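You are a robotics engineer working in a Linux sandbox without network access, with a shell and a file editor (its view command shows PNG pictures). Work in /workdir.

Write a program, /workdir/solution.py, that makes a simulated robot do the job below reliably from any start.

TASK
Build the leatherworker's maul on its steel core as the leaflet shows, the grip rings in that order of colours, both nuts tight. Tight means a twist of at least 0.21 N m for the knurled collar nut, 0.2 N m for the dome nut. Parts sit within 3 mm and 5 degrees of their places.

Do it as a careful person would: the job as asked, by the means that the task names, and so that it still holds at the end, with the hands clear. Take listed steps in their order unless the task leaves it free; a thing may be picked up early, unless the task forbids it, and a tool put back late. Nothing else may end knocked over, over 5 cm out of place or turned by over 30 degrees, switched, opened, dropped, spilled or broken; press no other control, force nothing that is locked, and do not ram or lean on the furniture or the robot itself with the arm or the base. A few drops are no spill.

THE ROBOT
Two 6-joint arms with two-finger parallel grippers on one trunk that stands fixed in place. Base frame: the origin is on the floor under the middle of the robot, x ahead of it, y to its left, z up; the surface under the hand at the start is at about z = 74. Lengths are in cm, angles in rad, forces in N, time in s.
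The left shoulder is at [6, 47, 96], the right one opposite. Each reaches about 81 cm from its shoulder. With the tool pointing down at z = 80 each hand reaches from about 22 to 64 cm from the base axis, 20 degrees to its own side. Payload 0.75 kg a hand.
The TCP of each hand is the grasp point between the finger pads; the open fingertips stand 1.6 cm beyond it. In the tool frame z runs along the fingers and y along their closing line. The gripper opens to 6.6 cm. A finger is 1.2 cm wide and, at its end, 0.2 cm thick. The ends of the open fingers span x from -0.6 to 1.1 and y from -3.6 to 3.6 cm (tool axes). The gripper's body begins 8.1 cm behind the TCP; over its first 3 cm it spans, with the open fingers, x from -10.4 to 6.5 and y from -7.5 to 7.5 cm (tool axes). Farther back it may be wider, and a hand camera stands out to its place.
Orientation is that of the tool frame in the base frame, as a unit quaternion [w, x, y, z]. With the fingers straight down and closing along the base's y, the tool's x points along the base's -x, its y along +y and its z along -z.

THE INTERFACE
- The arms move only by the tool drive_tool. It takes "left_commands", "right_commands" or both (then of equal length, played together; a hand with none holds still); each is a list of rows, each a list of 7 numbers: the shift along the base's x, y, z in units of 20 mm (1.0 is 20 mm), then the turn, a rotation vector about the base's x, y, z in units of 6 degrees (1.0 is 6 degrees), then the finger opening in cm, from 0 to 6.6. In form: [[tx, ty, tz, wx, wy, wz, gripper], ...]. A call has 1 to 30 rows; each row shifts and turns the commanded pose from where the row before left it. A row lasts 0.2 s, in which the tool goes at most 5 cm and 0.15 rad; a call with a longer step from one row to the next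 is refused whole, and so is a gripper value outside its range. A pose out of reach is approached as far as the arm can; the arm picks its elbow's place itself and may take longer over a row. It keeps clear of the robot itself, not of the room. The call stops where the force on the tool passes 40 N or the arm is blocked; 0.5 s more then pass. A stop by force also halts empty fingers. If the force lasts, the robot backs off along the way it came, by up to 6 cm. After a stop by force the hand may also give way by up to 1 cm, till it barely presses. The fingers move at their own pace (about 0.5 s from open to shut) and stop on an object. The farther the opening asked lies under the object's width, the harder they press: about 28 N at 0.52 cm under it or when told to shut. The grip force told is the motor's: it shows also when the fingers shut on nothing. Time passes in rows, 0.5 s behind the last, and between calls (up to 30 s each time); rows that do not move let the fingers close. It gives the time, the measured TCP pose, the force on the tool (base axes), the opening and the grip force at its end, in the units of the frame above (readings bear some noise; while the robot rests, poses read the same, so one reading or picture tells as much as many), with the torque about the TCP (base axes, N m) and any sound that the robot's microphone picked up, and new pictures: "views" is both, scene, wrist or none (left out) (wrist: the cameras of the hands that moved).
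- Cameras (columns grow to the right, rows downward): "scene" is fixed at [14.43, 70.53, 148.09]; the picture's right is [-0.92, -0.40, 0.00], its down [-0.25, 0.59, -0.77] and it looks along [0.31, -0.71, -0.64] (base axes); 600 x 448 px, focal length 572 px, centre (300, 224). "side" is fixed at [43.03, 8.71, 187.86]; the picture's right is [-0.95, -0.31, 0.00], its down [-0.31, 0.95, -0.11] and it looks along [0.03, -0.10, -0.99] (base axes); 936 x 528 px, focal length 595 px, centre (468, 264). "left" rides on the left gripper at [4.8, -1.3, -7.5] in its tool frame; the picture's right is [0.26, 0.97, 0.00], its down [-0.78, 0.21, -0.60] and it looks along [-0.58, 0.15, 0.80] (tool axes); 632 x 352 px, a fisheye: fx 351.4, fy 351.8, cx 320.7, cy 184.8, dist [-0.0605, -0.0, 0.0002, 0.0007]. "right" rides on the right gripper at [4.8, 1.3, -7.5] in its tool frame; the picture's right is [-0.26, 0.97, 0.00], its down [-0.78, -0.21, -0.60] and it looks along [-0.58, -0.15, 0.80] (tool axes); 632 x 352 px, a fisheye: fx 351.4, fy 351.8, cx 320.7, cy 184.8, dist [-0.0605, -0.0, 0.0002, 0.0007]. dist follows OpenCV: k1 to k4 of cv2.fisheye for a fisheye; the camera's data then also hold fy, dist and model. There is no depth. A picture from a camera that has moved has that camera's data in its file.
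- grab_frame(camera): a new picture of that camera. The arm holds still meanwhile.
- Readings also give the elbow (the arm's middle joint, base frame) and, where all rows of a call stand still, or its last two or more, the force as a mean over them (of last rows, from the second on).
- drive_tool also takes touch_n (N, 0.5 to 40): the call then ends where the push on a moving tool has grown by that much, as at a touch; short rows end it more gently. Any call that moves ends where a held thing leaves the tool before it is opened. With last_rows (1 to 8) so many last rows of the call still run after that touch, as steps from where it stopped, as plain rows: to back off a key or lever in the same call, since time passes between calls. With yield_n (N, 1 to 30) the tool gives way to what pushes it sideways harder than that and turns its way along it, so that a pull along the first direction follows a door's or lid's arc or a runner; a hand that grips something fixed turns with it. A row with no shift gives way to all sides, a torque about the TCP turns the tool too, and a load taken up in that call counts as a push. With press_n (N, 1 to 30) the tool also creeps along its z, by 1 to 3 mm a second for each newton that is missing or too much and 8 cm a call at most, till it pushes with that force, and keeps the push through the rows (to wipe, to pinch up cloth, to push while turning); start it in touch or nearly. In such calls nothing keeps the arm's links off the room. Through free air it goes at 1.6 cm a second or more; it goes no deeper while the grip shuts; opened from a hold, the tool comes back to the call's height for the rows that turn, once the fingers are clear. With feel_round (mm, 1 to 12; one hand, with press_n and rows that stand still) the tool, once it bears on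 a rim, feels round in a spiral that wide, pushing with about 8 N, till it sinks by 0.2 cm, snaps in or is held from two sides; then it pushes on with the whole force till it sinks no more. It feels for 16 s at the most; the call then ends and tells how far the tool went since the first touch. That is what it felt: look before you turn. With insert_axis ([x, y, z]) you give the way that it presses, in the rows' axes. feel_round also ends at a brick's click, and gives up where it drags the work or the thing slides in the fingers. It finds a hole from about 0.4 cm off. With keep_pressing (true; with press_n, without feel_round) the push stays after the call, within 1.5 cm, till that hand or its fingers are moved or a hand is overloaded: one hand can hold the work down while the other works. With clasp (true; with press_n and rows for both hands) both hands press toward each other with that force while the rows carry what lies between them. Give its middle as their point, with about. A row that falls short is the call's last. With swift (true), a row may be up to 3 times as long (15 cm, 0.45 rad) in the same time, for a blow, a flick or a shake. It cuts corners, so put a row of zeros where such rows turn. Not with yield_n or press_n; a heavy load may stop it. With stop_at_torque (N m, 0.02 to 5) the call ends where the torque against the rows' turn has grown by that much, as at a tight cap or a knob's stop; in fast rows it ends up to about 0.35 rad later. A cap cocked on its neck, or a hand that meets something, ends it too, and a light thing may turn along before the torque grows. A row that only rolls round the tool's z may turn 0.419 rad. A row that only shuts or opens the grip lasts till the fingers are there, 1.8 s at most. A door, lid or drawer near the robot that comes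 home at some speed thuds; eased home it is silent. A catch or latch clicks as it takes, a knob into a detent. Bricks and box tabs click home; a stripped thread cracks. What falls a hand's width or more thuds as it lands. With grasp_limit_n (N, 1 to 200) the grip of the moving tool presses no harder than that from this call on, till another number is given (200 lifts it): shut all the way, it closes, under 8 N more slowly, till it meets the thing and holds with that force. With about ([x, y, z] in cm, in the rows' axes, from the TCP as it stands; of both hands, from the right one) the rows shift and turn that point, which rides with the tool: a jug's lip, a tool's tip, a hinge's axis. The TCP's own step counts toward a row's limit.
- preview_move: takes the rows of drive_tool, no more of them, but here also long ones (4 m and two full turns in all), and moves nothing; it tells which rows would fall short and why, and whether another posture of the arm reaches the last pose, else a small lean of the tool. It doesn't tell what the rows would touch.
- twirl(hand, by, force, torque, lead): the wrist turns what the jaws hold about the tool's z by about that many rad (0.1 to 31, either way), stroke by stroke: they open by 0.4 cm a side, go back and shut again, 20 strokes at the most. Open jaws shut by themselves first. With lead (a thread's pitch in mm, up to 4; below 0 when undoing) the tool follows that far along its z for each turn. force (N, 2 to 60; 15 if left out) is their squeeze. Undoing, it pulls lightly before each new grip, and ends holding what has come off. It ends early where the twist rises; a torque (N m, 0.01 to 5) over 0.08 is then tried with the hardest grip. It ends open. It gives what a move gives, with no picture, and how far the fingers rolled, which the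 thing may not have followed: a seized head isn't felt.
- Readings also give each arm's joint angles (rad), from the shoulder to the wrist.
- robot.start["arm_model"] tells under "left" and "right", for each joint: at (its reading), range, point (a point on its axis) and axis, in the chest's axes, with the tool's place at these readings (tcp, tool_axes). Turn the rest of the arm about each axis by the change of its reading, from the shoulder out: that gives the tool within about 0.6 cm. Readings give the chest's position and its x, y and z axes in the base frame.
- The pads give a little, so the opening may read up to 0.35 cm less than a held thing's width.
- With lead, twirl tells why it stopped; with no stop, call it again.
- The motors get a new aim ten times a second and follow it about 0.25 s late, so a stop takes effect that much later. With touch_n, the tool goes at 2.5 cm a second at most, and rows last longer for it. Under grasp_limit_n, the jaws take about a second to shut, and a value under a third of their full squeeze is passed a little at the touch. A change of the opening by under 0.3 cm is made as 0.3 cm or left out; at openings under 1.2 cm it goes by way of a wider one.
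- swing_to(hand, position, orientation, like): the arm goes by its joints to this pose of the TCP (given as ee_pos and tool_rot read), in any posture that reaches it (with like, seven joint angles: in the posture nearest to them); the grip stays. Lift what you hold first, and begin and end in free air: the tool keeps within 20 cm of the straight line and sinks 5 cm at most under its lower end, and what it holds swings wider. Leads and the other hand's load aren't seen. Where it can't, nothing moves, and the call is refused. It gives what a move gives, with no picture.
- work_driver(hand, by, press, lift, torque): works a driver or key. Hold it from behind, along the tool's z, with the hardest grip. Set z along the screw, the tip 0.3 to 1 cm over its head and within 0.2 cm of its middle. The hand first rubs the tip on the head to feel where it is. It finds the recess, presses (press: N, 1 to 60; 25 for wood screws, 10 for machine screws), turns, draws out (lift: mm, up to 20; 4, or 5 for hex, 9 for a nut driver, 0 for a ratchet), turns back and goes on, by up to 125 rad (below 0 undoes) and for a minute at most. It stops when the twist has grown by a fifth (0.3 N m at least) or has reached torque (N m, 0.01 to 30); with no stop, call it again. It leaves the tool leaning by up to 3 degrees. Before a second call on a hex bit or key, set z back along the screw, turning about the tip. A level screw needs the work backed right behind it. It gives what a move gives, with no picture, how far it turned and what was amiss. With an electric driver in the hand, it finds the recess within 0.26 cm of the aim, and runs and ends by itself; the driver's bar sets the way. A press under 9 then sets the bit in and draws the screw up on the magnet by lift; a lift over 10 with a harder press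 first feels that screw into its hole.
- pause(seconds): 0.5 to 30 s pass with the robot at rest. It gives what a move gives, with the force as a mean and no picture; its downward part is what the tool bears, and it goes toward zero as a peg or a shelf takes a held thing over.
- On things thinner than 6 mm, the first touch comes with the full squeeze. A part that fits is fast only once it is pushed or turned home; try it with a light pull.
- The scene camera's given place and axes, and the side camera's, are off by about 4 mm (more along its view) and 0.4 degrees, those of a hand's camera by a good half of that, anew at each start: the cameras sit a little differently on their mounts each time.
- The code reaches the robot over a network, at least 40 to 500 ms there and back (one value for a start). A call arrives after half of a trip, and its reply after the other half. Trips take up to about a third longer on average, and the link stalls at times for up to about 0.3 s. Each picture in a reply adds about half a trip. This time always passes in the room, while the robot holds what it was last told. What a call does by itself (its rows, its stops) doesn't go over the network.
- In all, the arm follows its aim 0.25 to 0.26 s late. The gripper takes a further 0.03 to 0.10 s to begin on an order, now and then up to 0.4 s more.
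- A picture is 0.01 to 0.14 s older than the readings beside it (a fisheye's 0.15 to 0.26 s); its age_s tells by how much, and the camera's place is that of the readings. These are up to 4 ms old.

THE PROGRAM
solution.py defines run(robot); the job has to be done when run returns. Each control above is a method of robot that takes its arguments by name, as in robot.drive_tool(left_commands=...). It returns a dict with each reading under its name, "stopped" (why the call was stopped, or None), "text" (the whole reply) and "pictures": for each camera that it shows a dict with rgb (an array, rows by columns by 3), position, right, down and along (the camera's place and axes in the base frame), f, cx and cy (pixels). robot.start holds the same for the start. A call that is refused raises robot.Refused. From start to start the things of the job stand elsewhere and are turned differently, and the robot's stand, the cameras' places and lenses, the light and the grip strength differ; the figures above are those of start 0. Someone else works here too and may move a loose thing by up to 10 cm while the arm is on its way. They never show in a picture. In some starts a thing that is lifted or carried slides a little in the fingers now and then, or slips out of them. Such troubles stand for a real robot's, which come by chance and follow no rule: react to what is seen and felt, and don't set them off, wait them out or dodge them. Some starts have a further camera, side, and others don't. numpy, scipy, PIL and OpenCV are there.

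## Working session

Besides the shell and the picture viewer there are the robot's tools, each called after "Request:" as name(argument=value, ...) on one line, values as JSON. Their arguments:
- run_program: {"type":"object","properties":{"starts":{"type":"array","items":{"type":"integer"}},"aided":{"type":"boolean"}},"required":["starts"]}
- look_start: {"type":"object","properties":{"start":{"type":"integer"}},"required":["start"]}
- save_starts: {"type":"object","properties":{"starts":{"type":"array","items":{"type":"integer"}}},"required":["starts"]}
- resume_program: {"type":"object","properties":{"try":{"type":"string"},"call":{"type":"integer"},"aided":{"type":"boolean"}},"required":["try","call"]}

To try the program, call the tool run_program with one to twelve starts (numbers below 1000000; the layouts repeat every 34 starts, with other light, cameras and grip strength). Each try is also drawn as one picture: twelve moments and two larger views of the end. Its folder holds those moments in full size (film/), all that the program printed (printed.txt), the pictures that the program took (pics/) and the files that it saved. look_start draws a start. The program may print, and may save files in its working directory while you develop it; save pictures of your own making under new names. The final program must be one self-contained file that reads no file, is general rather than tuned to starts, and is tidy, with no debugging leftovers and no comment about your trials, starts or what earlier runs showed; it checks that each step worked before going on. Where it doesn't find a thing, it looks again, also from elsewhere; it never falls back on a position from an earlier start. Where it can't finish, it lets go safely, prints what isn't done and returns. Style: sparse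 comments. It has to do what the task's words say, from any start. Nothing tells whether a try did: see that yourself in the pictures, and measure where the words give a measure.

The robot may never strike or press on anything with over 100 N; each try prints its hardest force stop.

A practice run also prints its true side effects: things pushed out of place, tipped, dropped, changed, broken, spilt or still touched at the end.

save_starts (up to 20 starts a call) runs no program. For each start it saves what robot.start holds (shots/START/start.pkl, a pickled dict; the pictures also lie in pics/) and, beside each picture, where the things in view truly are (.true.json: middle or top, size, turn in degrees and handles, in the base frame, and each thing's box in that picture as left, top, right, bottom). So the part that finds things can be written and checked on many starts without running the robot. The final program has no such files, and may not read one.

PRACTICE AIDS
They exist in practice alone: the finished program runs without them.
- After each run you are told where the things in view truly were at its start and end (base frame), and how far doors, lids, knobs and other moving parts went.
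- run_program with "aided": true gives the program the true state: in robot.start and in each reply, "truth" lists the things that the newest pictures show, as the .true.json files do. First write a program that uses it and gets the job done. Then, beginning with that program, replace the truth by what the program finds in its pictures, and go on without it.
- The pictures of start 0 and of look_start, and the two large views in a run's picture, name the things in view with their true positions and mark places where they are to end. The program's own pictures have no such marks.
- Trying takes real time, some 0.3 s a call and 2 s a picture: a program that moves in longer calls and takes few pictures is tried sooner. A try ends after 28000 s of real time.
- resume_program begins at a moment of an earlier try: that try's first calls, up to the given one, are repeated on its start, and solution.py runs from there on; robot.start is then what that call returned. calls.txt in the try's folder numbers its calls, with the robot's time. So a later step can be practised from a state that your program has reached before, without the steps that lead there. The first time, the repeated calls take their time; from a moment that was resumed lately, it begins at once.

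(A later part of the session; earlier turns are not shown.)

```bash
cd /workdir; cat src/vis.py
```

```text
def drum(radius, height, bevel, top_bevel=None):
    t, h = bevel if top_bevel is None else top_bevel, height / 2
    return [(radius - bevel, -h), (radius, bevel - h), (radius, h - t), (radius - t, h)]


class Kind:
    """A round part: its rims (radius, height over its middle), its bore and its colour."""

    def __init__(self, name, rims, bore, colour, pitch=None):
        self.name, self.rims, self.bore, self.colour, self.pitch = name, np.array(rims), bore, colour, pitch
        self.radius, self.half = self.rims[:, 0].max(), self.rims[-1, 1]


DOME_RIMS = [(1.24, -1.05), (1.3, -0.99)] + [(1.3 * np.cos(a), 0.05 + np.sin(a)) for a in np.linspace(0, 1.5, 7)]
KINDS = {k.name: k for k in [
    Kind("head", drum(2.8, 6.6, 0.15), 0.68, "pale"),
    Kind("plate", drum(2.3, 0.8, 0.1), 0.66, "pale"),
    Kind("collar nut", drum(1.6, 1.4, 0.12), 0.6, "brass", 0.175),
    Kind("black ring", drum(1.5, 1.1, 0.06), 0.46, "black"),
    Kind("brown ring", drum(1.6, 1.1, 0.06), 0.46, "brown"),
    Kind("beige ring", drum(1.7, 1.1, 0.06), 0.46, "beige"),
    Kind("red ring", drum(1.7, 1.1, 0.06), 0.46, "red"),
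    Kind("pommel", drum(1.8, 0.9, 0.06, 0.22), 0.45, "brass"),
    Kind("dome nut", DOME_RIMS, 0.42, "brass", 0.125)]}

# log lightness, log red/green, log green/blue against the board's grey: middle and spread
COLOURS = {
    "pale": ([-0.15, 0.01, 0.03], [0.42, 0.06, 0.08]),
    "mat": ([-0.65, -0.17, 0.14], [0.35, 0.05, 0.07]),
    "black": ([-1.35, 0.04, 0.0], [0.33, 0.08, 0.09]),
    "brown": ([-1.0, 0.35, 0.27], [0.3, 0.08, 0.1]),
    "beige": ([-0.35, 0.27, 0.45], [0.27, 0.06, 0.09]),
    "red": ([-0.95, 0.78, 0.08], [0.35, 0.16, 0.1]),
    "brass": ([-0.8, 0.26, 0.92], [0.45, 0.07, 0.2])}
WHITE = np.array([172.0, 165.0, 152.0])
MAT, BOARD = 74.0, 75.2
ANGLES = np.linspace(0, 2 * np.pi, 48, endpoint=False)


def sample(image, uv):
    flat = uv.reshape(-1, 2).astype(np.float32)
    n = len(flat)
    flat = np.pad(flat, ((0, -n % 256), (0, 0))).reshape(-1, 256, 2)
    out = cv2.remap(image, flat, None, cv2.INTER_LINEAR, borderMode=cv2.BORDER_REPLICATE)
    return out.reshape(-1, *image.shape[2:])[:n].reshape(uv.shape[:-1] + image.shape[2:])


def across(axis):
    u = unit(np.cross(axis, [1.0, 0, 0] if abs(axis[0]) < 0.8 else [0, 1.0, 0]))
    return u, np.cross(axis, u)


class Block:
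    """Numbers that are fitted to the pictures, each tied to a guess by its spread."""

    def __init__(self, guess, spread):
        self.guess, self.spread = np.array(guess, float), np.array(spread, float)
        self.x = self.guess.copy()

    def points(self, local):
        return self.x[:3] + np.asarray(local, float) @ rot(self.x[3:]).T


class Stand:
    """The mount of a fixed camera."""

    def __init__(self):
        self.calib, self.q, self.white = Block(np.zeros(6), [0.5] * 3 + [0.008] * 3), None, WHITE

    def camera(self, told, q, calib):
        return rot(calib[3:]) @ told.R, told.c + calib[:3]


def board_grey(rgb, area, white):
    """The board's colour in this picture: the middle of what looks nearly white within the area."""
    pixels = np.log(rgb[area] + 1.0)
    for _ in range(3):
        d = pixels - np.log(white)
        light, red, blue = d.mean(1), d[:, 0] - d[:, 1], d[:, 1] - d[:, 2]
        pale = (light / 0.55 + red / 0.18 > -1) & (light > -0.7) & (abs(red) < 0.14) & (abs(blue) < 0.16)
        if pale.sum() > 100:
            white = np.exp(np.median(pixels[pale], 0))
    return white


class View:
    """A picture with its colour classes and edges. Its mount, an arm or a Stand, tells where the camera truly was."""

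    def __init__(self, pic, mount):
        self.rgb, self.mount, self.q = pic["rgb"], mount, mount.q
        self.told = Cam({key: value for key, value in pic.items() if key != "rgb"})
        self.wobble = Block(np.zeros(6), [0.02] * 3 + [0.001] * 3)
        self.sightings, self.size = {}, np.array(self.rgb.shape[1::-1])
        self.update()
        uv = np.stack(np.meshgrid(np.arange(0, self.size[0], 4), np.arange(0, self.size[1], 4)), -1)
        P = self.cam.on_level(uv, BOARD)
        area = (self.cam.ray(uv)[..., 2] < -0.15) & (abs(P[..., 0] - 48) < 20) & (abs(P[..., 1] + 8) < 45)
        mount.white = board_grey(self.rgb[::4, ::4], area, mount.white)
        image = cv2.GaussianBlur(self.rgb.astype(np.float32), (0, 0), 0.7) / np.float32(mount.white)
        log = np.log(image + 0.01)
        self.light = log.mean(2)
        tone = np.dstack([self.light, log[..., 0] - log[..., 1], log[..., 1] - log[..., 2]])
        cost = {c: (((tone - np.float32(m)) / np.float32(s)) ** 2).sum(2) for c, (m, s) in COLOURS.items()}
        dim = tone - np.float32([-1.6, 0.25, 0.75])
        cost["brass"] = np.minimum(cost["brass"], 2 + ((dim / np.float32([0.4, 0.1, 0.25])) ** 2).sum(2))
        cost["black"] = np.where((self.light < -1.5) & (tone[..., 2] < 0.4), np.minimum(cost["black"], 3), cost["black"])
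        odds = {c: 1 / (1 + v / 6) ** 4 for c, v in cost.items()}
        total = sum(odds.values()) + 0.002
        self.classes = {c: (255 * v / total).astype(np.uint8) for c, v in odds.items()}
        r, g, b = cv2.split(image)
        mix = np.dstack([(r + g + b) / 3, (r - g) * 1.3, g - b])
        gx = cv2.Sobel(mix, cv2.CV_32F, 1, 0, scale=0.125)
        gy = cv2.Sobel(mix, cv2.CV_32F, 0, 1, scale=0.125)
        level = (cv2.blur(mix[..., 0], (5, 5)) + 0.15) ** 2
        self.tensor = np.dstack([(gx * gx).sum(2) / level, (gx * gy).sum(2) / level, (gy * gy).sum(2) / level])
        gross = cv2.morphologyEx((self.light < -1.15).astype(np.uint8), cv2.MORPH_OPEN, np.ones((3, 3)))
        gross &= self.classes["black"] + self.classes["pale"] > 100
        _, label = cv2.connectedComponents(gross)
        border = np.unique(np.r_[label[0], label[-1], label[:, 0], label[:, -1]])
        self.masked = cv2.dilate(np.isin(label, border[border > 0]).astype(np.uint8), np.ones((5, 5)))

    def place(self, calib):
        return self.mount.camera(self.told, self.q, calib)

    def update(self):
        R, c = self.place(self.mount.calib.x)
        self.cam = Cam(self.told.pic, rot(self.wobble.x[3:]) @ R, c + self.wobble.x[:3])

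    def like(self, colour, uv):
        return sample(self.classes[colour], uv) / 255

    def inside(self, uv, margin=2):
        return ((uv >= margin) & (uv <= self.size - 1 - margin)).all(-1)

    def shows(self, uv):
        return self.inside(uv) & (sample(self.masked, uv) == 0)

    def edge(self, uv, n):
        """Strength of an edge with normal n, less what runs across it."""
        t = sample(self.tensor, uv)
        along = t[..., 0] * n[..., 0] ** 2 + 2 * t[..., 1] * n[..., 0] * n[..., 1] + t[..., 2] * n[..., 1] ** 2
        return np.sqrt(np.maximum(along - 3 * (t[..., 0] + t[..., 2] - along), 0))


def normals(cam, P, outward):
    """Picture normals of lines through P, given as (along, outward) directions."""
    uv = cam.project(P)
    along, out = (cam.project(P + 0.05 * np.asarray(d)) - uv for d in outward)
    n = along[..., ::-1] * [1, -1]
    n /= np.maximum(np.linalg.norm(n, axis=-1, keepdims=True), 1e-9)
    return uv, n * np.where((n * out).sum(-1, keepdims=True) < 0, -1, 1)


def crest(t, rough, fine):
    """For each row the place of the crest of fine that lies by the best of rough, its index, and whether it is one."""
    rows = np.arange(len(rough))
    k = 1 + np.argmax(rough[:, 1:-1], 1)
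    for _ in range(2):
        k = np.clip(k + np.sign(np.maximum(fine[rows, k + 1], fine[rows, k]) -
                                np.maximum(fine[rows, k - 1], fine[rows, k])).astype(int), 1, len(t) - 2)
    a, b, c = fine[rows, k - 1], fine[rows, k], fine[rows, k + 1]
    off = t[k] + np.clip(0.5 * (a - c) / np.minimum(a - 2 * b + c, -1e-6), -1, 1) * (t[1] - t[0])
    return off, (rows, k), b >= np.maximum(a, c)


def slopes(cam, P, n):
    """How far each point moves along its picture normal for a shift in the room."""
    return (((cam.project(P + 0.01 * np.eye(3)[:, None]) - cam.project(P)) * n).sum(-1) / 0.01).T


def outline(cam, kind, centre, axis, count=56):
    """Points of a part's outline and of its bore's rim, their normals in the picture, and which are the bore's."""
    u, v = across(axis)
    circle = np.outer(np.cos(ANGLES), u) + np.outer(np.sin(ANGLES), v)
    P = (kind.rims[:, 0, None, None] * circle + kind.rims[:, 1, None, None] * axis).reshape(-1, 3) + centre
    sight = unit(centre - cam.c)
    d = P - cam.c
    flat = d @ np.array(across(sight)).T / np.maximum(d @ sight, 0.5)[:, None] * 1000
    hull = cv2.convexHull(flat.astype(np.float32), returnPoints=False)[:, 0]
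    hull = np.r_[hull, hull[0]]
    s = np.r_[0, np.cumsum(np.linalg.norm(np.diff(flat[hull], axis=0), axis=1))]
    at = np.linspace(0, s[-1], count, endpoint=False)
    loops = [np.stack([np.interp(at, s, P[hull, i]) for i in range(3)], 1)]
    facing = -sight @ axis
    if abs(facing) > 0.2 + kind.half / np.linalg.norm(centre - cam.c) and (facing < 0 or kind.name != "dome nut"):
        loops.append(centre + np.sign(facing) * kind.half * axis + kind.bore * circle[::3])
    found = []
    for loop in loops:
        uv = cam.project(loop)
        n = (np.roll(uv, -1, 0) - np.roll(uv, 1, 0))[:, ::-1] * [1, -1]
        n /= np.maximum(np.linalg.norm(n, axis=1, keepdims=True), 1e-9)
        found.append(n * np.sign(((uv - uv.mean(0)) * n).sum()))
    P = np.vstack(loops)
    return P, np.vstack(found), np.arange(len(P)) >= count


def evidence(view, kind, uv, n, bore):
    """How well each place looks like that stretch of the part's outline, from 0 to 1, and the edge's strength."""
    e = view.edge(uv, n)
    within, beyond = view.like(kind.colour, uv - 2 * n), view.like(kind.colour, uv + 2 * n)
    darker = sample(view.light, uv + 1.5 * n) - sample(view.light, uv - 1.5 * n)
    gate = within if kind.colour == "pale" else np.sqrt(within) * (1 - 0.85 * beyond)
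    gate = np.where(bore, np.clip(darker * 8, 0, 1) * np.sqrt(beyond), gate)
    return gate * e / (e + 0.025) * view.inside(uv), e, gate


def slide(view, kind, centre, axis, reach):
    """The middle, shifted across the line of sight by up to reach pixels, at which the outline fits best."""
    cam = view.cam
    P, n, bore = outline(cam, kind, centre, axis, 40)
    steps = np.arange(-reach, reach + 0.1, 1.5)
    shifts = np.stack(np.meshgrid(steps, steps), -1).reshape(-1, 1, 2)
    score = evidence(view, kind, cam.project(P) + shifts, n, bore)[0].mean(1)
    best = shifts[np.argmax(score * (1 - 0.15 * (shifts[:, 0] ** 2).sum(1) / reach ** 2)), 0]
    return cam.c + cam.ray(cam.project(centre) + best) * np.linalg.norm(centre - cam.c)


class Fit:
    def __init__(self, kind, centre, axis, scores=(), seen=()):
        self.kind, self.centre, self.axis, self.scores, self.seen = kind, centre, axis, scores, seen
        self.score, self.sure = np.dot(scores, seen) / max(np.sum(seen), 0.4), False


def trace(view, kind, centre, axis, span):
    """Look for a part's edges within span pixels of its outline."""
    P, n, bore = outline(view.cam, kind, centre, axis)
    uv = view.cam.project(P)
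    t = np.linspace(-span - 0.5, span + 0.5, int(4 * span) + 3)
    good, e, gate = evidence(view, kind, uv[:, None] + t[:, None] * n[:, None], n[:, None], bore[:, None])
    off, at, real = crest(t, e * np.sqrt(gate) * np.exp(-0.5 * (t / span) ** 2), e)
    shown = view.inside(uv) & (bore | view.shows(uv + (4 if kind.colour == "black" else 1) * n))
    return P, n, off, good[at] * real * shown, shown


def fit_part(views, kind, centre, axis, sure=None, axis_spread=0.1, reach=(5, 4, 3, 2, 2, 1.5), anchor=None):
    """Fit a part's middle and axis to the edges. sure is the 3 x 3 weight that ties the middle to the anchor."""
    anchor, first_axis = centre if anchor is None else anchor, axis
    tie = np.diag([0.3, 0.3, 0.3, 1 / axis_spread, 1 / axis_spread])
    if sure is not None:
        tie[:3, :3] = sure
    for span in reach:
        traced = [trace(view, kind, centre, axis, span) for view in views]
        P, _, off, weight, shown = (np.concatenate(column) for column in zip(*traced))
        G = np.vstack([slopes(view.cam, t[0], t[1]) for view, t in zip(views, traced)])
        uv = np.array(across(axis))
        A = np.c_[G, np.cross(P - centre, G) @ uv.T]
        pull = tie @ np.r_[anchor - centre, uv @ np.cross(axis, first_axis)]
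        x = np.zeros(5)
        for scale in (span, span / 2, max(span / 3, 0.5)):
            w = np.sqrt(weight) / (1 + ((off - A @ x) / scale / 1.5) ** 2)
            x = np.linalg.lstsq(np.vstack([A * w[:, None], tie]), np.r_[off * w, pull], rcond=None)[0]
        centre, axis = centre + x[:3], rot(x[3:] @ uv) @ axis
    cuts = np.cumsum([len(t[0]) for t in traced])[:-1]
    hits = np.split(weight * np.exp(-0.5 * ((off - A @ x) / 0.8) ** 2), cuts)
    shown = np.split(shown, cuts)
    return Fit(kind, centre, axis, [h.sum() / max(s.sum(), 1) for h, s in zip(hits, shown)], [s.mean() for s in shown])
```

```bash
cd /workdir; cat src/world.py
```

```text
BOARD_HALF = np.array([14.0, 38.0])
ROD, SHANK, SHANK_TOP, CORE_TOP = 0.4, 0.6, 9.5, 21.6


def grid(x0, x1, y0, y1, z, step):
    x, y = np.meshgrid(np.arange(x0, x1, step), np.arange(y0, y1, step), indexing="ij")
    return np.dstack([x, y, np.full_like(x, z, float)])


def board_rim(step):
    """Points along the board's upper edge, anticlockwise, and the edge's direction there."""
    corners = np.c_[BOARD_HALF * [(1, 1), (-1, 1), (-1, -1), (1, -1), (1, 1)], np.zeros(5)]
    sides = [np.linspace(a, b, int(np.linalg.norm(b - a) / step) + 2)[1:-1] for a, b in zip(corners, corners[1:])]
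    return np.vstack(sides), np.vstack([[unit(side[1] - side[0])] * len(side) for side in sides])


class World:
    """What the pictures tell: board, core and parts, fitted together with the errors of arms and cameras."""

    def __init__(self):
        self.views, self.parts, self.stack = [], [], []
        self.board = self.core = self.leaflet = None

    def adjust(self, views=None, rounds=3):
        """Bundle adjustment over the survey. With views of its own, the mounts' errors stay as they are."""
        slack = 1 if views is None else 0
        views = [v for v in views or self.views if v.sightings]
        if not views:
            return
        blocks = list(dict.fromkeys(b for v in views for b in (v.mount.calib, v.wobble, *v.sightings)))
        ends = np.cumsum([len(b.x) for b in blocks])
        slots = {b: np.arange(e - len(b.x), e) for b, e in zip(blocks, ends)}
        tie = np.concatenate([b.spread for b in blocks]) ** -2.0
        moves = []
        for v in views:
            R0, c0 = v.place(v.mount.calib.x)
            steps = [v.place(v.mount.calib.x + 1e-4 * e) for e in np.eye(len(v.mount.calib.x))]
            moves.append(slack * np.array([np.r_[c - c0, (R @ R0.T)[[2, 0, 1], [1, 2, 0]]] for R, c in steps]).T / 1e-4)
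        for _ in range(rounds):
            H, g = np.diag(tie), tie * np.concatenate([b.guess - b.x for b in blocks])
            for v, move in zip(views, moves):
                for mark, (local, uv, n, sigma) in v.sightings.items():
                    P = mark.points(local)
                    miss, G = ((uv - v.cam.project(P)) * n).sum(1), slopes(v.cam, P, n)
                    own = -np.c_[G, np.cross(P - v.cam.c, G)]
                    J = np.c_[own @ move, own, G, np.cross(P - mark.x[:3], G)]
                    w = sigma ** -2.0 / (1 + (miss / sigma / 2.5) ** 2)
                    k = np.r_[slots[v.mount.calib], slots[v.wobble], slots[mark]]
                    H[np.ix_(k, k)] += (J.T * w) @ J
                    g[k] += (J.T * w) @ miss
            step = np.linalg.solve(H, g)
            for b in blocks:
                if slack or all(b is not v.mount.calib for v in views):
                    b.x = b.x + step[slots[b]]
            for v in self.views if slack else views:
                v.update()

    def find_board(self):
        P = grid(10, 100, -80, 70, BOARD, 1.0)
        total, count = 0, 0.5
        for v in self.views:
            uv = v.cam.project(P)
            shown = v.shows(uv)
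            total, count = total + (v.like("pale", uv) - v.like("mat", uv)) * shown, count + shown
        found = []
        for yaw in np.radians(np.arange(-45, 45, 3)):
            over = (abs(grid(-45, 46, -45, 46, 0, 1.0) @ rz(yaw))[..., :2] - BOARD_HALF).max(2)
            match = cv2.filter2D(total / count, -1, (over < 0) * 1.5 - (over < 4), borderType=cv2.BORDER_CONSTANT)
            found.append((match.max(), yaw, P.reshape(-1, 3)[match.argmax()]))
        score, yaw, middle = max(found, key=lambda f: f[0])
        if score < 0.8 * BOARD_HALF.prod():
            raise Trouble("the board isn't found")
        self.board = Block([*middle, 0, 0, yaw], [5, 5, 0.005, 1e-4, 1e-4, 0.1])

    def off_board(self, P):
        """How far points lie beyond the board's edge; below zero on it."""
        return (abs((np.asarray(P) - self.board.x[:3]) @ rz(self.board.x[5]))[..., :2] - BOARD_HALF).max(-1)

    def swivel(self, arm):
        """A first guess of the wrist's errors: the offsets that lay the board best into its pictures."""
        rng = np.random.default_rng(0)
        clouds = []
        for v in [v for v in self.views if v.mount is arm]:
            uv = rng.uniform(0, 1, (1500, 2)) * v.size
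            P = v.cam.on_level(uv, BOARD)
            keep = v.shows(uv) & (abs(self.off_board(P)) < 6) & (v.cam.ray(uv)[:, 2] < -0.3)
            clouds.append((v, v.cam.ray(uv[keep]) @ v.cam.R, (v.like("pale", uv) - v.like("mat", uv))[keep]))

        def match(x):
            total = 0
            for v, rays, pale in clouds:
                R, c = v.place(x)
                d = rays @ R.T
                total -= pale @ np.clip(self.off_board(c + d * (BOARD - c[2]) / d[:, 2:]), -1, 1)
            return total
        for step in (0.04, 0.04, 0.02, 0.01):
            trials = [arm.calib.x + np.r_[0, 0, 0, step * (np.array(k) - 1), np.zeros(9)] for k in np.ndindex(3, 3, 3)]
            arm.calib.x = max(trials, key=match)
        for v in self.views:
            v.update()

    def sight_board(self, view, span, sigma=1.0):
        local, along = board_rim(1.5)
        along = along @ rz(self.board.x[5]).T
        P = self.board.points(local)
        uv, n = normals(view.cam, P, (along, np.cross(along, UP)))
        t = np.arange(-span - 1, span + 1.1, 0.5)
        line, m = uv[:, None] + t[:, None] * n[:, None], n[:, None]
        gate = view.like("pale", line - 2.5 * m) * view.like("pale", line - 5 * m) * (1 - view.like("pale", line + 2.5 * m))
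        e = view.edge(line, m)
        off, at, real = crest(t, gate * np.minimum(e, 0.08), e)
        uv = uv + off[:, None] * n
        keep = real & (gate[at] > 0.5) & (e[at] > 0.02) & view.shows(uv) & view.inside(uv, 6)
        keep &= (view.cam.c[2] - BOARD > 0.25 * np.linalg.norm(P - view.cam.c, axis=1))
        view.sightings[self.board] = local[keep], uv[keep], n[keep], sigma * 1.5

    def calibrate(self, arms):
        self.find_board()
        for arm in arms:
            self.swivel(arm)
        for span in (24, 14, 7, 3):
            for v in self.views:
                self.sight_board(v, span if v.mount in arms else span / 2 + 1, span / 6 + 0.3)
            self.adjust()

    def surface(self, P):
        return np.where(self.off_board(P) < 0, BOARD, MAT)

    def within(self, P):
        """How far points keep from the leaflet, the shelf over it, the walls and the robot's own stand."""
        x, y, z = np.transpose(P)
        leaflet = (self.leaflet + 0.45 * (z - MAT) - x) * 0.91
        shelf = np.maximum(self.leaflet - 4 - x, 110 - z)
        return np.min([leaflet, shelf, 58 - abs(y - self.board.x[1]) + 30 * (y > 0), np.maximum(x - 19, z - 86)], 0)

    def find_leaflet(self):
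        """The leaflet's foot is the nearest long pale edge on the mat behind the board."""
        P = grid(self.board.x[0] + BOARD_HALF[0] + 2.5, 95, self.board.x[1] - 50, self.board.x[1] + 35, MAT, 0.25)
        pale = self.overlay(self.views, P, lambda v, uv: v.like("pale", uv)) > 0.6
        rows = np.flatnonzero(pale.sum(1) > 40)
        if not len(rows):
            raise Trouble("the leaflet isn't found")
        self.leaflet = P[rows[0], 0, 0]

    def overlay(self, views, P, measure):
        """A measure laid from the pictures onto these points and averaged, near and steep views counting most."""
        total, count = 0, 1e-4
        for v in views:
            uv, d = v.cam.project(P), v.cam.c - P
            weight = v.shows(uv) * np.clip(d[..., 2] / (d * d).sum(-1) - 0.005, 0.001, 0.03)
            total, count = total + weight * measure(v, uv), count + weight
        return (total / count).astype(np.float32)

    def find_core(self):
        P = grid(20, 85, -65, 55, BOARD + 0.7, 0.25)
        wood = self.overlay(self.views, P, lambda v, uv: v.like("beige", uv)) * (self.off_board(P) < 0)
        r = np.linalg.norm(grid(-5, 5.1, -5, 5.1, 0, 0.25), axis=2)
        rim, rest = abs(r - 3.25) < 0.35, (r < 2.3) | (abs(r - 4.6) < 0.3)
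        match = cv2.filter2D(wood, -1, rim / rim.sum() - rest / rest.sum())
        if match.max() < 0.2:
            raise Trouble("the core isn't found")
        x, y, _ = P.reshape(-1, 3)[match.argmax()]
        self.core = Block([x, y, BOARD, 0, 0, 0], [1, 1, 0.02, 0.03, 0.03, 1e-4])
        for span in (0.6, 0.3, 0.15):
            for v in self.views:
                self.sight_core(v, span)
            self.adjust()

    def sight_core(self, view, span, low=1.5, high=CORE_TOP - 0.3):
        """The two edges of the bare core between these heights, within span cm of where it is thought to be."""
        cam = view.cam
        heights = np.arange(low, high, 0.25 if high - low > 8 else 0.1)
        heights = heights[abs(heights - SHANK_TOP + 0.5) > 1]
        axis = rot(self.core.x[3:])[:, 2]
        side = unit(np.cross(axis, self.core.x[:3] - cam.c))
        radii = np.where(heights < SHANK_TOP, SHANK, ROD)
        local = np.outer(heights, UP) + np.array([-1, 1])[:, None, None] * np.outer(radii, side @ rot(self.core.x[3:]))
        P = self.core.points(local)
        uv, n = normals(cam, P, (axis, side))
        keep = view.shows(uv).all(0) & (abs(cam.ray(uv) @ axis) < 0.93).all(0)
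        view.sightings.pop(self.core, None)
        if keep.sum() < 6:
            return 0
        local, uv, n, P = local[:, keep], uv[:, keep], n[:, keep], P[:, keep]
        scale = cam.f[0] / np.linalg.norm(P[0] - cam.c, axis=1)
        ends = np.arange(-span, span, 0.7 / scale.max())
        share = np.linspace(0, 1, keep.sum())
        lines = (ends[:, None, None] * share + ends[:, None] * (1 - share)).reshape(-1, len(share)) * scale
        e = view.edge(uv + lines[:, None, :, None] * n, n)
        uv = uv + lines[np.sqrt((e / (e + 0.04)).prod(1)).sum(1).argmax()][:, None] * n
        t = np.arange(-2, 2.1, 0.5)
        e = view.edge(uv[:, :, None] + t[:, None] * n[:, :, None], n[:, :, None]).reshape(-1, len(t))
        off, at, real = crest(t, e * np.exp(-t * t / 2), e)
        off = off.reshape(2, -1)
        good = (real & (e[at] > 0.02)).reshape(2, -1).all(0) & (abs(off[0] - off[1]) < 1.6)
        if good.sum() >= 4:
            uv = uv + off[..., None] * n
            view.sightings[self.core] = *(a[:, good].reshape(2 * good.sum(), -1) for a in (local, uv, n)), 1.8
        return good.mean()

    def views_of(self, P, views, count=6):
        def worth(v):
            d = v.cam.c - P
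            about = v.cam.project(P + np.array([[0, 0, 0], [2, 0, 0], [-2, 0, 0], [0, 2, 0], [0, -2, 0]]))
            shown = v.shows(about)
            return shown.mean() ** 2 * (shown.sum() > 2) * v.cam.f[0] / (d @ d) * d[2] ** 0.5 * (d @ d) ** 0.25
        ranked = sorted(((worth(v), k) for k, v in enumerate(views)), reverse=True)
        return [views[k] for w, k in ranked[:count] if w > 0]

    def candidates(self, views):
        """Places that stand out in a part's colour, by colour."""
        P = grid(22, 80, -62, 50, 0, 0.4)
        off = self.off_board(P)
        P[..., 2] = self.surface(P)

        def pale(v, uv):
            light, like = sample(v.light, uv), v.like("pale", uv)
            plain = ((like > 0.6) & (off < -0.4) & v.shows(uv)).astype(np.float32) + 1e-4
            for _ in range(2):
                usual = cv2.blur(light * plain, (35, 35)) / cv2.blur(plain, (35, 35))
                plain = plain / (1 + ((light - usual) / 0.08) ** 2)
            odd = np.clip(abs(light - usual) / 0.12 - 0.25, 0, 1)
            return like * np.where(off > 0.4, 1, odd * (off < -0.4))
        found = {}
        for colour in sorted({k.colour for k in KINDS.values()}):
            if colour == "pale":
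                hull, size = self.overlay(views, P, pale), 3.5
            else:
                hull, size = self.overlay(views, P + 0.7 * UP, lambda v, uv: v.like(colour, uv)), 2.2
            hull[np.linalg.norm(P[..., :2] - self.core.x[:2], axis=2) < 4.3] = 0
            peak = cv2.GaussianBlur(hull, (0, 0), size) - 0.8 * cv2.GaussianBlur(hull, (0, 0), 3 * size)
            tops = (peak > 0.1) & (peak >= cv2.dilate(peak, np.ones((9, 9))))
            found[colour] = P[tops][np.argsort(-peak[tops])[:16]]
        return found

    def rests(self, kind, P, unusual):
        """Middles and axes that a part at rest about here may have, with how sure its height and axis then are."""
        off, x, y = self.off_board(P), *P[:2]
        levels = [z for z, there in ((BOARD, off < 1.2), (MAT, off > kind.radius - 1.8)) if there]
        if unusual:
            turns = np.arange(0, 2 * np.pi if kind.name == "dome nut" else np.pi, np.pi / 8)
            poses = [(z + kind.radius, rz(a)[0], 30, 0.05) for z in levels for a in turns]
        else:
            ways = (UP, -UP) if kind.name == "dome nut" else (UP,)
            poses = [(z + kind.half, way, 100, 0.001) for z in levels for way in ways]
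            out = unit([self.off_board(P + d) - off for d in np.eye(3) * 0.01])
            for a in (0.3, 0.5, 0.75) if -1.2 < off < kind.radius + 1.5 else ():
                z = MAT + kind.radius * np.sin(a) + kind.half * np.cos(a)
                poses.append((z, UP * np.cos(a) + out * np.sin(a), 3, 0.05))
        return [(np.array([x, y, z]), axis, np.diag([0.3, 0.3, sure]), spread) for z, axis, sure, spread in poses]

    def examine(self, kind, P, views, unusual):
        reach = {"head": 3.3, "plate": 1.5}.get(kind.name, 0.75)
        shifts = grid(-reach, reach + 0.01, -reach, reach + 0.01, 0, 0.15).reshape(-1, 3)
        tried = []
        for centre, axis, *ties in self.rests(kind, P, unusual):
            score = 0
            for v in views[:4]:
                Q, n, bore = outline(v.cam, kind, centre, axis, 24)
                uv = v.cam.project(Q) + (v.cam.project(centre + shifts) - v.cam.project(centre))[:, None]
                score = score + evidence(v, kind, uv, n, bore)[0].mean(1)
            tried.append((score.max(), centre + shifts[score.argmax()], axis, *ties))
        tried.sort(key=lambda t: -t[0])
        return [fit_part(views, kind, *t[1:], (4, 3, 2, 1.5)) for t in tried[:3] if t[0] > 0.7 * tried[0][0]]

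    def identify(self, P, views, kinds):
        near, fits = self.views_of(P, views), []
        for unusual in (False, True) if near else ():
            if not any(f.score > 0.5 for f in fits):
                fits += [f for kind in kinds for f in self.examine(kind, P, near, unusual)]
        return fits

    def detect(self, views, kinds):
        """The best fit among these kinds at each place that stands out."""
        fits = [f for colour, places in self.candidates(views).items() for P in places
                for f in self.identify(P, views, [k for k in kinds if k.colour == colour])]
        best = []
        for f in sorted(fits, key=lambda f: -f.score):
            if f.score > 0.1 and all(np.linalg.norm(f.centre - g.centre) > 0.7 * (f.kind.radius + g.kind.radius) for g in best):
                best.append(f)
        return best

    def take_stock(self, views, wanted):
        """The loose parts: of each kind as many of the best fits as are still to be put on."""
        self.parts = []
        for fit in self.detect(views, list(dict.fromkeys(wanted))):
            if fit.score > 0.33 and sum(part.kind is fit.kind for part in self.parts) < wanted.count(fit.kind):
                self.parts.append(fit)
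            log("  stock", fit in self.parts, fit.kind.name, fit.centre, fit.axis, fit.score)

    def refind(self, part, view):
        """A part that stands flat, from one close picture."""
        start = view.cam.on_level(view.cam.project(slide(view, part.kind, part.centre, part.axis, 15)), part.centre[2])
        return fit_part([view], part.kind, start, part.axis, np.diag([0.3, 0.3, 100]), 0.002, anchor=part.centre)
```

```bash
cd /workdir; cat src/plan.py
```

```text
def first(entry):
    return entry[0]


def solid(points):
    points = np.array(points, float)
    return points, np.unique(ConvexHull(points).equations.round(6), axis=0)


def box(*spans):
    return solid([(x, y, z) for x in spans[0] for y in spans[1] for z in spans[2]])


TIP, EASY = (-0.3, 1.0), 3.3
FINGER = solid([(x, y, z) for z, xs, thick in ((1.6, TIP, 0.25), (-4.5, (-3, 2.6), 2.2), (-7.5, (-3, 2.6), 2.2))
                for x in xs for y in (0, thick)])
BODY = [box((-3, 2), (-7.6, 7.6), (-9.7, -7.2)), box((-3.8, 2), (-3, 3), (-23, -9.7)),
        box((-10.5, -4), (-3, 3), (-13.5, -9)), box((2, 6.5), (-3, 3), (-11, -7))]


def shell(kind, centre, axis):
    """Points on a part's surface."""
    u, v = across(axis)
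    circle = np.outer(np.cos(ANGLES[::3]), u) + np.outer(np.sin(ANGLES[::3]), v)
    heights = np.linspace(-kind.half, kind.half, 2 + int(kind.half))
    rings = [kind.radius * circle + h * axis for h in heights] + [0.5 * kind.radius * circle[::2] + kind.half * axis]
    return centre + np.vstack(rings)


class Room:
    """What the hand has to stay clear of."""

    def __init__(self, world, without=None):
        self.world = world
        core = world.core
        rod = core.points(np.outer(np.arange(0.5, CORE_TOP, 0.5), UP))
        socket = core.x[:3] + np.c_[3.8 * np.cos(ANGLES[::2]), 3.8 * np.sin(ANGLES[::2]), np.full(24, 0.7)]
        rim = world.board.points(board_rim(1.0)[0])
        parts = [shell(p.kind, p.centre, p.axis) for p in world.parts + world.stack if p is not without]
        self.points = np.vstack([rod, socket, rim, *parts])
        self.radii = np.r_[np.where(rod[:, 2] < BOARD + SHANK_TOP, SHANK, ROD), np.zeros(len(self.points) - len(rod))]

    def gap(self, arm, q, width, held=None, floor=0.0):
        """The least distance of the hand, the forearm and a held part; floor is added to that from the table."""
        p, R = arm.forward(q)
        near = np.linalg.norm(self.points - p, axis=1) < 28
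        local, radii = (self.points[near] - p) @ R, self.radii[near]
        jaw = np.c_[local[:, 0], abs(local[:, 1]) - width / 2, local[:, 2]]
        pieces = BODY + ([held] if held else [])
        gaps = [(local @ planes[:, :3].T + planes[:, 3]).max(1) for _, planes in pieces]
        gaps.append((jaw @ FINGER[1][:, :3].T + FINGER[1][:, 3]).max(1))
        gap = (np.min(gaps, 0) - radii).min(initial=9)
        wrist = p - HAND * R[:, 2]
        back = -(rz(q[0]) @ ry(q[1] + q[2]))[:, 2]
        d = self.points[:45] - wrist
        gap = min(gap, np.linalg.norm(d - np.outer(np.clip(d @ back, 0, FOREARM), back), axis=1).min() - 4)
        tips = FINGER[0] + [0, width / 2, 0]
        P = p + np.vstack([tips, tips * [1, -1, 1]] + [corners for corners, _ in pieces]) @ R.T
        return min(gap, (P[:, 2] - self.world.surface(P)).min() + floor, self.world.within(P).min())

    def passable(self, arm, path, width, held, margin):
        for a, b in zip(path, path[1:]):
            count = int(max(abs(b - a)[:3].max() * 50, abs(b - a)[3:].max() * 16)) + 2
            if any(self.gap(arm, q, width, held) < margin for q in np.linspace(a, b, count)):
                return False
        return True

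    def route(self, arm, goal, width, held=None):
        """Joint positions that lead to the goal: straight, else over raised or drawn-back places."""
        def aside(q, height, back):
            p, R = arm.forward(q)
            p = np.r_[p[:2] - back * unit(p[:2] - arm.shoulder[:2]), max(p[2] + 1, height)]
            return arm.solve(p, R, q)
        ends = [self.gap(arm, q, width, held) for q in (arm.q, goal)]
        ways = [[]]
        for back in (0, 6, 14):
            for height in (85, 92, 102, 106):
                up, down = aside(arm.q, height, back), aside(goal, height, back)
                ways += [[up], [down], [up, down], [aside(arm.q, 85, 0), up, down, aside(goal, 85, 0)]]
        ways = [[arm.q, *way, goal] for way in ways if all(q is not None for q in way)]
        ways.sort(key=lambda way: abs(np.diff(way, axis=0) * [2, 2, 2, 1, 1, 1]).max(1).sum() + 0.05 * len(way))
        for margin in (2.0, 1.0, 0.4):
            for way in ways:
                if self.passable(arm, way, width, held, min(margin, min(ends) - 0.1 / margin)):
                    return way[1:]
        raise Trouble(f"the {arm.name} arm finds no free way")


def strain(q):
    """How awkward a posture is: near the wrist's dead point, a joint's end or full stretch."""
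    if q is None:
        return np.inf
    slack = np.minimum(q - LOW, HIGH - q).min()
    return 6 * max(0, 0.3 - abs(q[4])) + 6 * max(0, 0.2 - slack) + 3 * max(0, 0.75 - q[2]) + 0.05 * q[3] ** 2


def align(a, b):
    """The least turn that takes direction a to b."""
    c = np.cross(a, b)
    return rot(unit(c) * np.arctan2(np.linalg.norm(c), a @ b))


def frames(axis):
    """Frames round an axis, as columns: heading, closing line, axis. The first has a level closing line."""
    level = unit(np.cross(axis, [1.0, 0, 0] if abs(axis[2]) > 0.99 else -UP))
    return [np.c_[np.cross(level, axis), level, axis] @ rz(a) for a in np.radians(np.arange(0, 360, 10))]


class Grip:
    """A part between the fingers: its middle and axis in the tool's frame.

    The tool leans by tilt against the part's axis, and the fingers' leading corner lies by the axis, near the
    part's far face. Past a quarter turn they come from below, and end where a dome begins.
    """

    def __init__(self, kind, tilt, depth=0.0):
        self.kind, self.tilt, self.R = kind, tilt, tool(0, tilt)
        corners = np.array([[x, 0, 1.6] for x in TIP]) @ self.R.T
        share = np.clip(0.5 + np.tan(tilt), 0, 1)
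        bite = 3.6 if kind.name == "head" else 0.22
        rise = bite - kind.half - corners[:, 2].min() if np.cos(tilt) > 0 else 0.1 - corners[:, 2].max()
        self.centre = -np.array([depth - corners[:, 0] @ [1 - share, share], 0, rise]) @ self.R
        self.axis, self.width, self.score = self.R[2], min(2 * kind.radius + 1.2, OPEN), 0.45

    def solid(self):
        return solid(shell(self.kind, self.centre, self.axis)[::2])

    def on(self, centre, frame):
        """The tool's pose with the part at this middle, in this frame."""
        R = frame @ self.R
        R = align(R @ self.axis, frame[:, 2]) @ R
        return centre - R @ self.centre, R


class Planner:
    """Chooses grips, places and postures."""

    def __init__(self, world, arms):
        self.world, self.arms = world, arms
        self.builder = min(arms, key=lambda arm: np.linalg.norm(arm.shoulder - world.core.x[:3]))
        self.bearing = np.arctan2(*(world.core.x[:2] - self.builder.shoulder[:2])[::-1])

    def on_core(self, grip, foot, yaw):
        """The tool's pose with the part's foot so high up the core."""
        core = self.world.core
        return grip.on(core.points((foot + grip.kind.half) * UP), rot(core.x[3:]) @ rz(self.bearing + yaw))

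    def stances(self, arm, P, distances):
        """Joints from which the hand's camera sees a place between the open fingers: cost, joints, camera's place."""
        room, found = Room(self.world), []
        bearing = np.arctan2(*(P[:2] - arm.shoulder[:2])[::-1])
        sight, eye = unit([-0.42, 0.1 * arm.side, 0.9]), np.array([4.8, -1.3 * arm.side, -7.5])
        tall = room.points[room.points[:, 2] > P[2] + 1]
        for distance in distances:
            for tilt in np.radians([-25, -10, 5, 20, 35]):
                for off in np.radians([0, -25, 25, -55, 55]):
                    R = tool(bearing + off, tilt)
                    camera = P - R @ sight * distance
                    q = arm.solve(camera - R @ eye, R)
                    if strain(q) < 1.5 and room.gap(arm, q, OPEN) > 1.5:
                        hidden = np.linalg.norm(np.linspace(camera, P, 25)[:-5, None] - tall, axis=2).min(initial=9)
                        found.append((strain(q) + distance / 10 + max(0, 2.5 - hidden), q, camera))
        return found

    def reach(self, arm, room, grip, centre, turns):
        """The cheapest of these frames in which the hand can come down on a part, as cost and frame."""
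        ways = []
        for frame in turns:
            p, R = grip.on(centre, frame)
            q = arm.solve(p, R) if R[2, 2] < -0.3 else None
            over = None if q is None else arm.solve(p + 3.5 * UP, R, q)
            if over is not None:
                cost = strain(q) + strain(over) + 4 * abs(R[2, 1]) + 0.15 * abs(q[3]) + 0.1 * q[5] ** 2
                ways.append((cost, frame, q, over))
        best = (np.inf, None)
        for cost, frame, q, over in sorted(ways, key=first):
            if cost < best[0]:
                gap = min(room.gap(arm, k, grip.width, floor=0.75) for k in (q, over))
                if gap > 0.3:
                    best = min(best, (cost + 2 * max(0, 0.95 - gap), frame), key=first)
        return best

    def heading(self, grip, room, seat):
        """The cheapest heading with which a part held so goes from over the tip down to its seat, and the cost."""
        arm, best = self.builder, (np.inf, None)
        for yaw in np.radians([0, -10, 10, -20, 20, -30, 30, -40, 40, -50, 50, -60, 60]):
            cost, q = 0.3 * yaw ** 2, None
            for foot in np.linspace(CORE_TOP + 1.5, seat, 6):
                before, q = q, arm.solve(*self.on_core(grip, foot, yaw), q)
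                cost += strain(q) / 2
                if q is None or cost > best[0]:
                    break
                cost += 0 if before is None else 0.3 * abs(q - before).max()
            else:
                gap = room.gap(arm, q, grip.width, floor=1)
                if gap > 0.05:
                    best = min(best, (cost + 3 * max(0, 0.6 - gap), yaw), key=first)
        return best

    def axes(self, part):
        """The directions that may count as a part's up."""
        return [part.axis] if part.kind.name in ("dome nut", "pommel") else [part.axis, -part.axis]

    def takes(self, part, seat, without=None):
        """The cheapest way for the builder to take a part straight to the core: cost, grip, frame."""
        room, best = Room(self.world, without or part), (np.inf, None, None)
        for tilt in np.radians([60, 65] if part.kind.name == "head" else [30, 35, 40, 45, 50, 60, 70, 80]):
            grip = Grip(part.kind, tilt)
            cost, frame = self.reach(self.builder, room, grip, part.centre, [f for a in self.axes(part) for f in frames(a)])
            if cost < best[0]:
                best = min(best, (cost + self.heading(grip, room, seat)[0] + tilt, grip, frame), key=first)
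        return best

    def lifts(self, part, without=None):
        """Ways for either arm to take a part in order to stand it up; a part on its head goes on its side first."""
        room, turns, ways = Room(self.world, without or part), [f for a in self.axes(part) for f in frames(a)], []
        lying = abs(part.axis[2]) < 0.4
        tilts = [40, 45, 50, -40, -45] if lying else [0, 15, 30, 40, 50, -20, -40]
        if max(a[2] for a in self.axes(part)) < -0.4:
            tilts = [130, 135, 140, -130, -135, -140]
        for arm in self.arms:
            for tilt in np.radians(tilts):
                grip = Grip(part.kind, tilt)
                cost, frame = self.reach(arm, room, grip, part.centre, turns)
                if frame is not None:
                    ways.append((cost + 0.3 * (arm is not self.builder) + 0.5 * abs(tilt - 0.3), arm, grip, frame))
        return sorted(ways, key=first)

    def spots(self, kind, room, near):
        """Free, flat places before the builder, best first."""
        core = self.world.core.x[:3]
        P = grid(27, 56, core[1] - 32, core[1] + 24, 0, 2.0).reshape(-1, 3)
        P[:, 2] = self.world.surface(P)
        others = room.points[room.points[:, 2] > BOARD + 0.05]
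        free = np.linalg.norm(P[:, None, :2] - others[:, :2], axis=2).min(1) - kind.radius
        cost = 0.5 * np.maximum(0, 6 - free) + 0.03 * np.linalg.norm(P - near, axis=1)
        cost += 0.1 * np.maximum(0, abs(np.linalg.norm((P - self.builder.shoulder)[:, :2], axis=1) - 50) - 8)
        cost += 0.2 * np.maximum(0, 14 - np.linalg.norm(P - core, axis=1))
        good = (free > 2) & (abs(self.world.off_board(P)) > kind.radius + 2)
        return P[good][np.argsort(cost[good])]

    def puts(self, arm, grip, seat, without=None, strict=True):
        """Where to set down a part held so, that it can go on from there: the part as it will lie, and the frame."""
        room, kind, upright = Room(self.world, without), grip.kind, np.cos(grip.tilt) > 0
        turns = frames(UP) if upright else [f @ ry(a) for f in frames(UP) for a in (np.pi / 2, -np.pi / 2)]
        tried = []
        for P in self.spots(kind, room, without.centre if without else arm.pose()[0]):
            if len(tried) < 30 and all(np.linalg.norm(P - other) > 3 for other in tried):
                tried.append(P)
                centre = P + UP * (kind.half if upright else kind.radius)
                cost, frame = self.reach(arm, room, grip, centre, turns)
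                if cost < 3 or cost < np.inf and not strict:
                    part = Fit(kind, centre, frame[:, 2])
                    if not strict or (self.takes(part, seat, without)[0] < EASY if upright else self.lifts(part, without)):
                        return part, frame
        return None

    def step(self, part, seat):
        """The next move with a part: cost, arm, grip, frame, and whether it goes straight to the core."""
        cost, grip, frame = self.takes(part, seat)
        for extra, arm, other, turn in self.lifts(part)[:8] if cost > EASY else ():
            if extra + EASY - 0.5 < cost and self.puts(arm, other, seat, part):
                return extra + EASY, arm, other, turn, False
        return cost, grip and self.builder, grip, frame, True

    def arc(self, grip, foot, yaws, near, pitch=0.0):
        """Joint positions that carry the fingers round a nut on the core."""
        path = []
        for yaw in yaws:
            q = self.builder.solve(*self.on_core(grip, foot + pitch * (yaw - yaws[0]) / (2 * np.pi), yaw), near)
            near = near if q is None else q
            path.append(q)
        return path

    def sweep(self, kind, foot, seat):
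        """The grip and the headings, clockwise, that give a nut's longest clear stroke."""
        arm, room, best = self.builder, Room(self.world), (0, None, None)
        for tilt in np.radians(np.arange(25, 81, 5)):
            grip, ends = Grip(kind, tilt, 0.45 * np.sin(tilt)), []
            for way in (1, -1):
                yaws = way * np.radians(np.arange(0, 76, 7.5))
                high, low = (self.arc(grip, height, yaws, None) for height in (foot, seat))
                k = 0
                while (k < len(yaws) and max(strain(high[k]), strain(low[k])) < 0.5
                       and abs(low[k] - low[max(k - 1, 0)]).max() < 0.42 and room.gap(arm, low[k], grip.width) > 0.05):
                    k += 1
                ends.append(yaws[:k])
            yaws = np.r_[ends[0][::-1], ends[1][1:]]
            best = max(best, (len(yaws) + tilt, grip, yaws), key=first)
        if len(best[2]) < 5:
            raise Trouble(f"there is no room to turn the {kind.name}")
        return best[1:]
```

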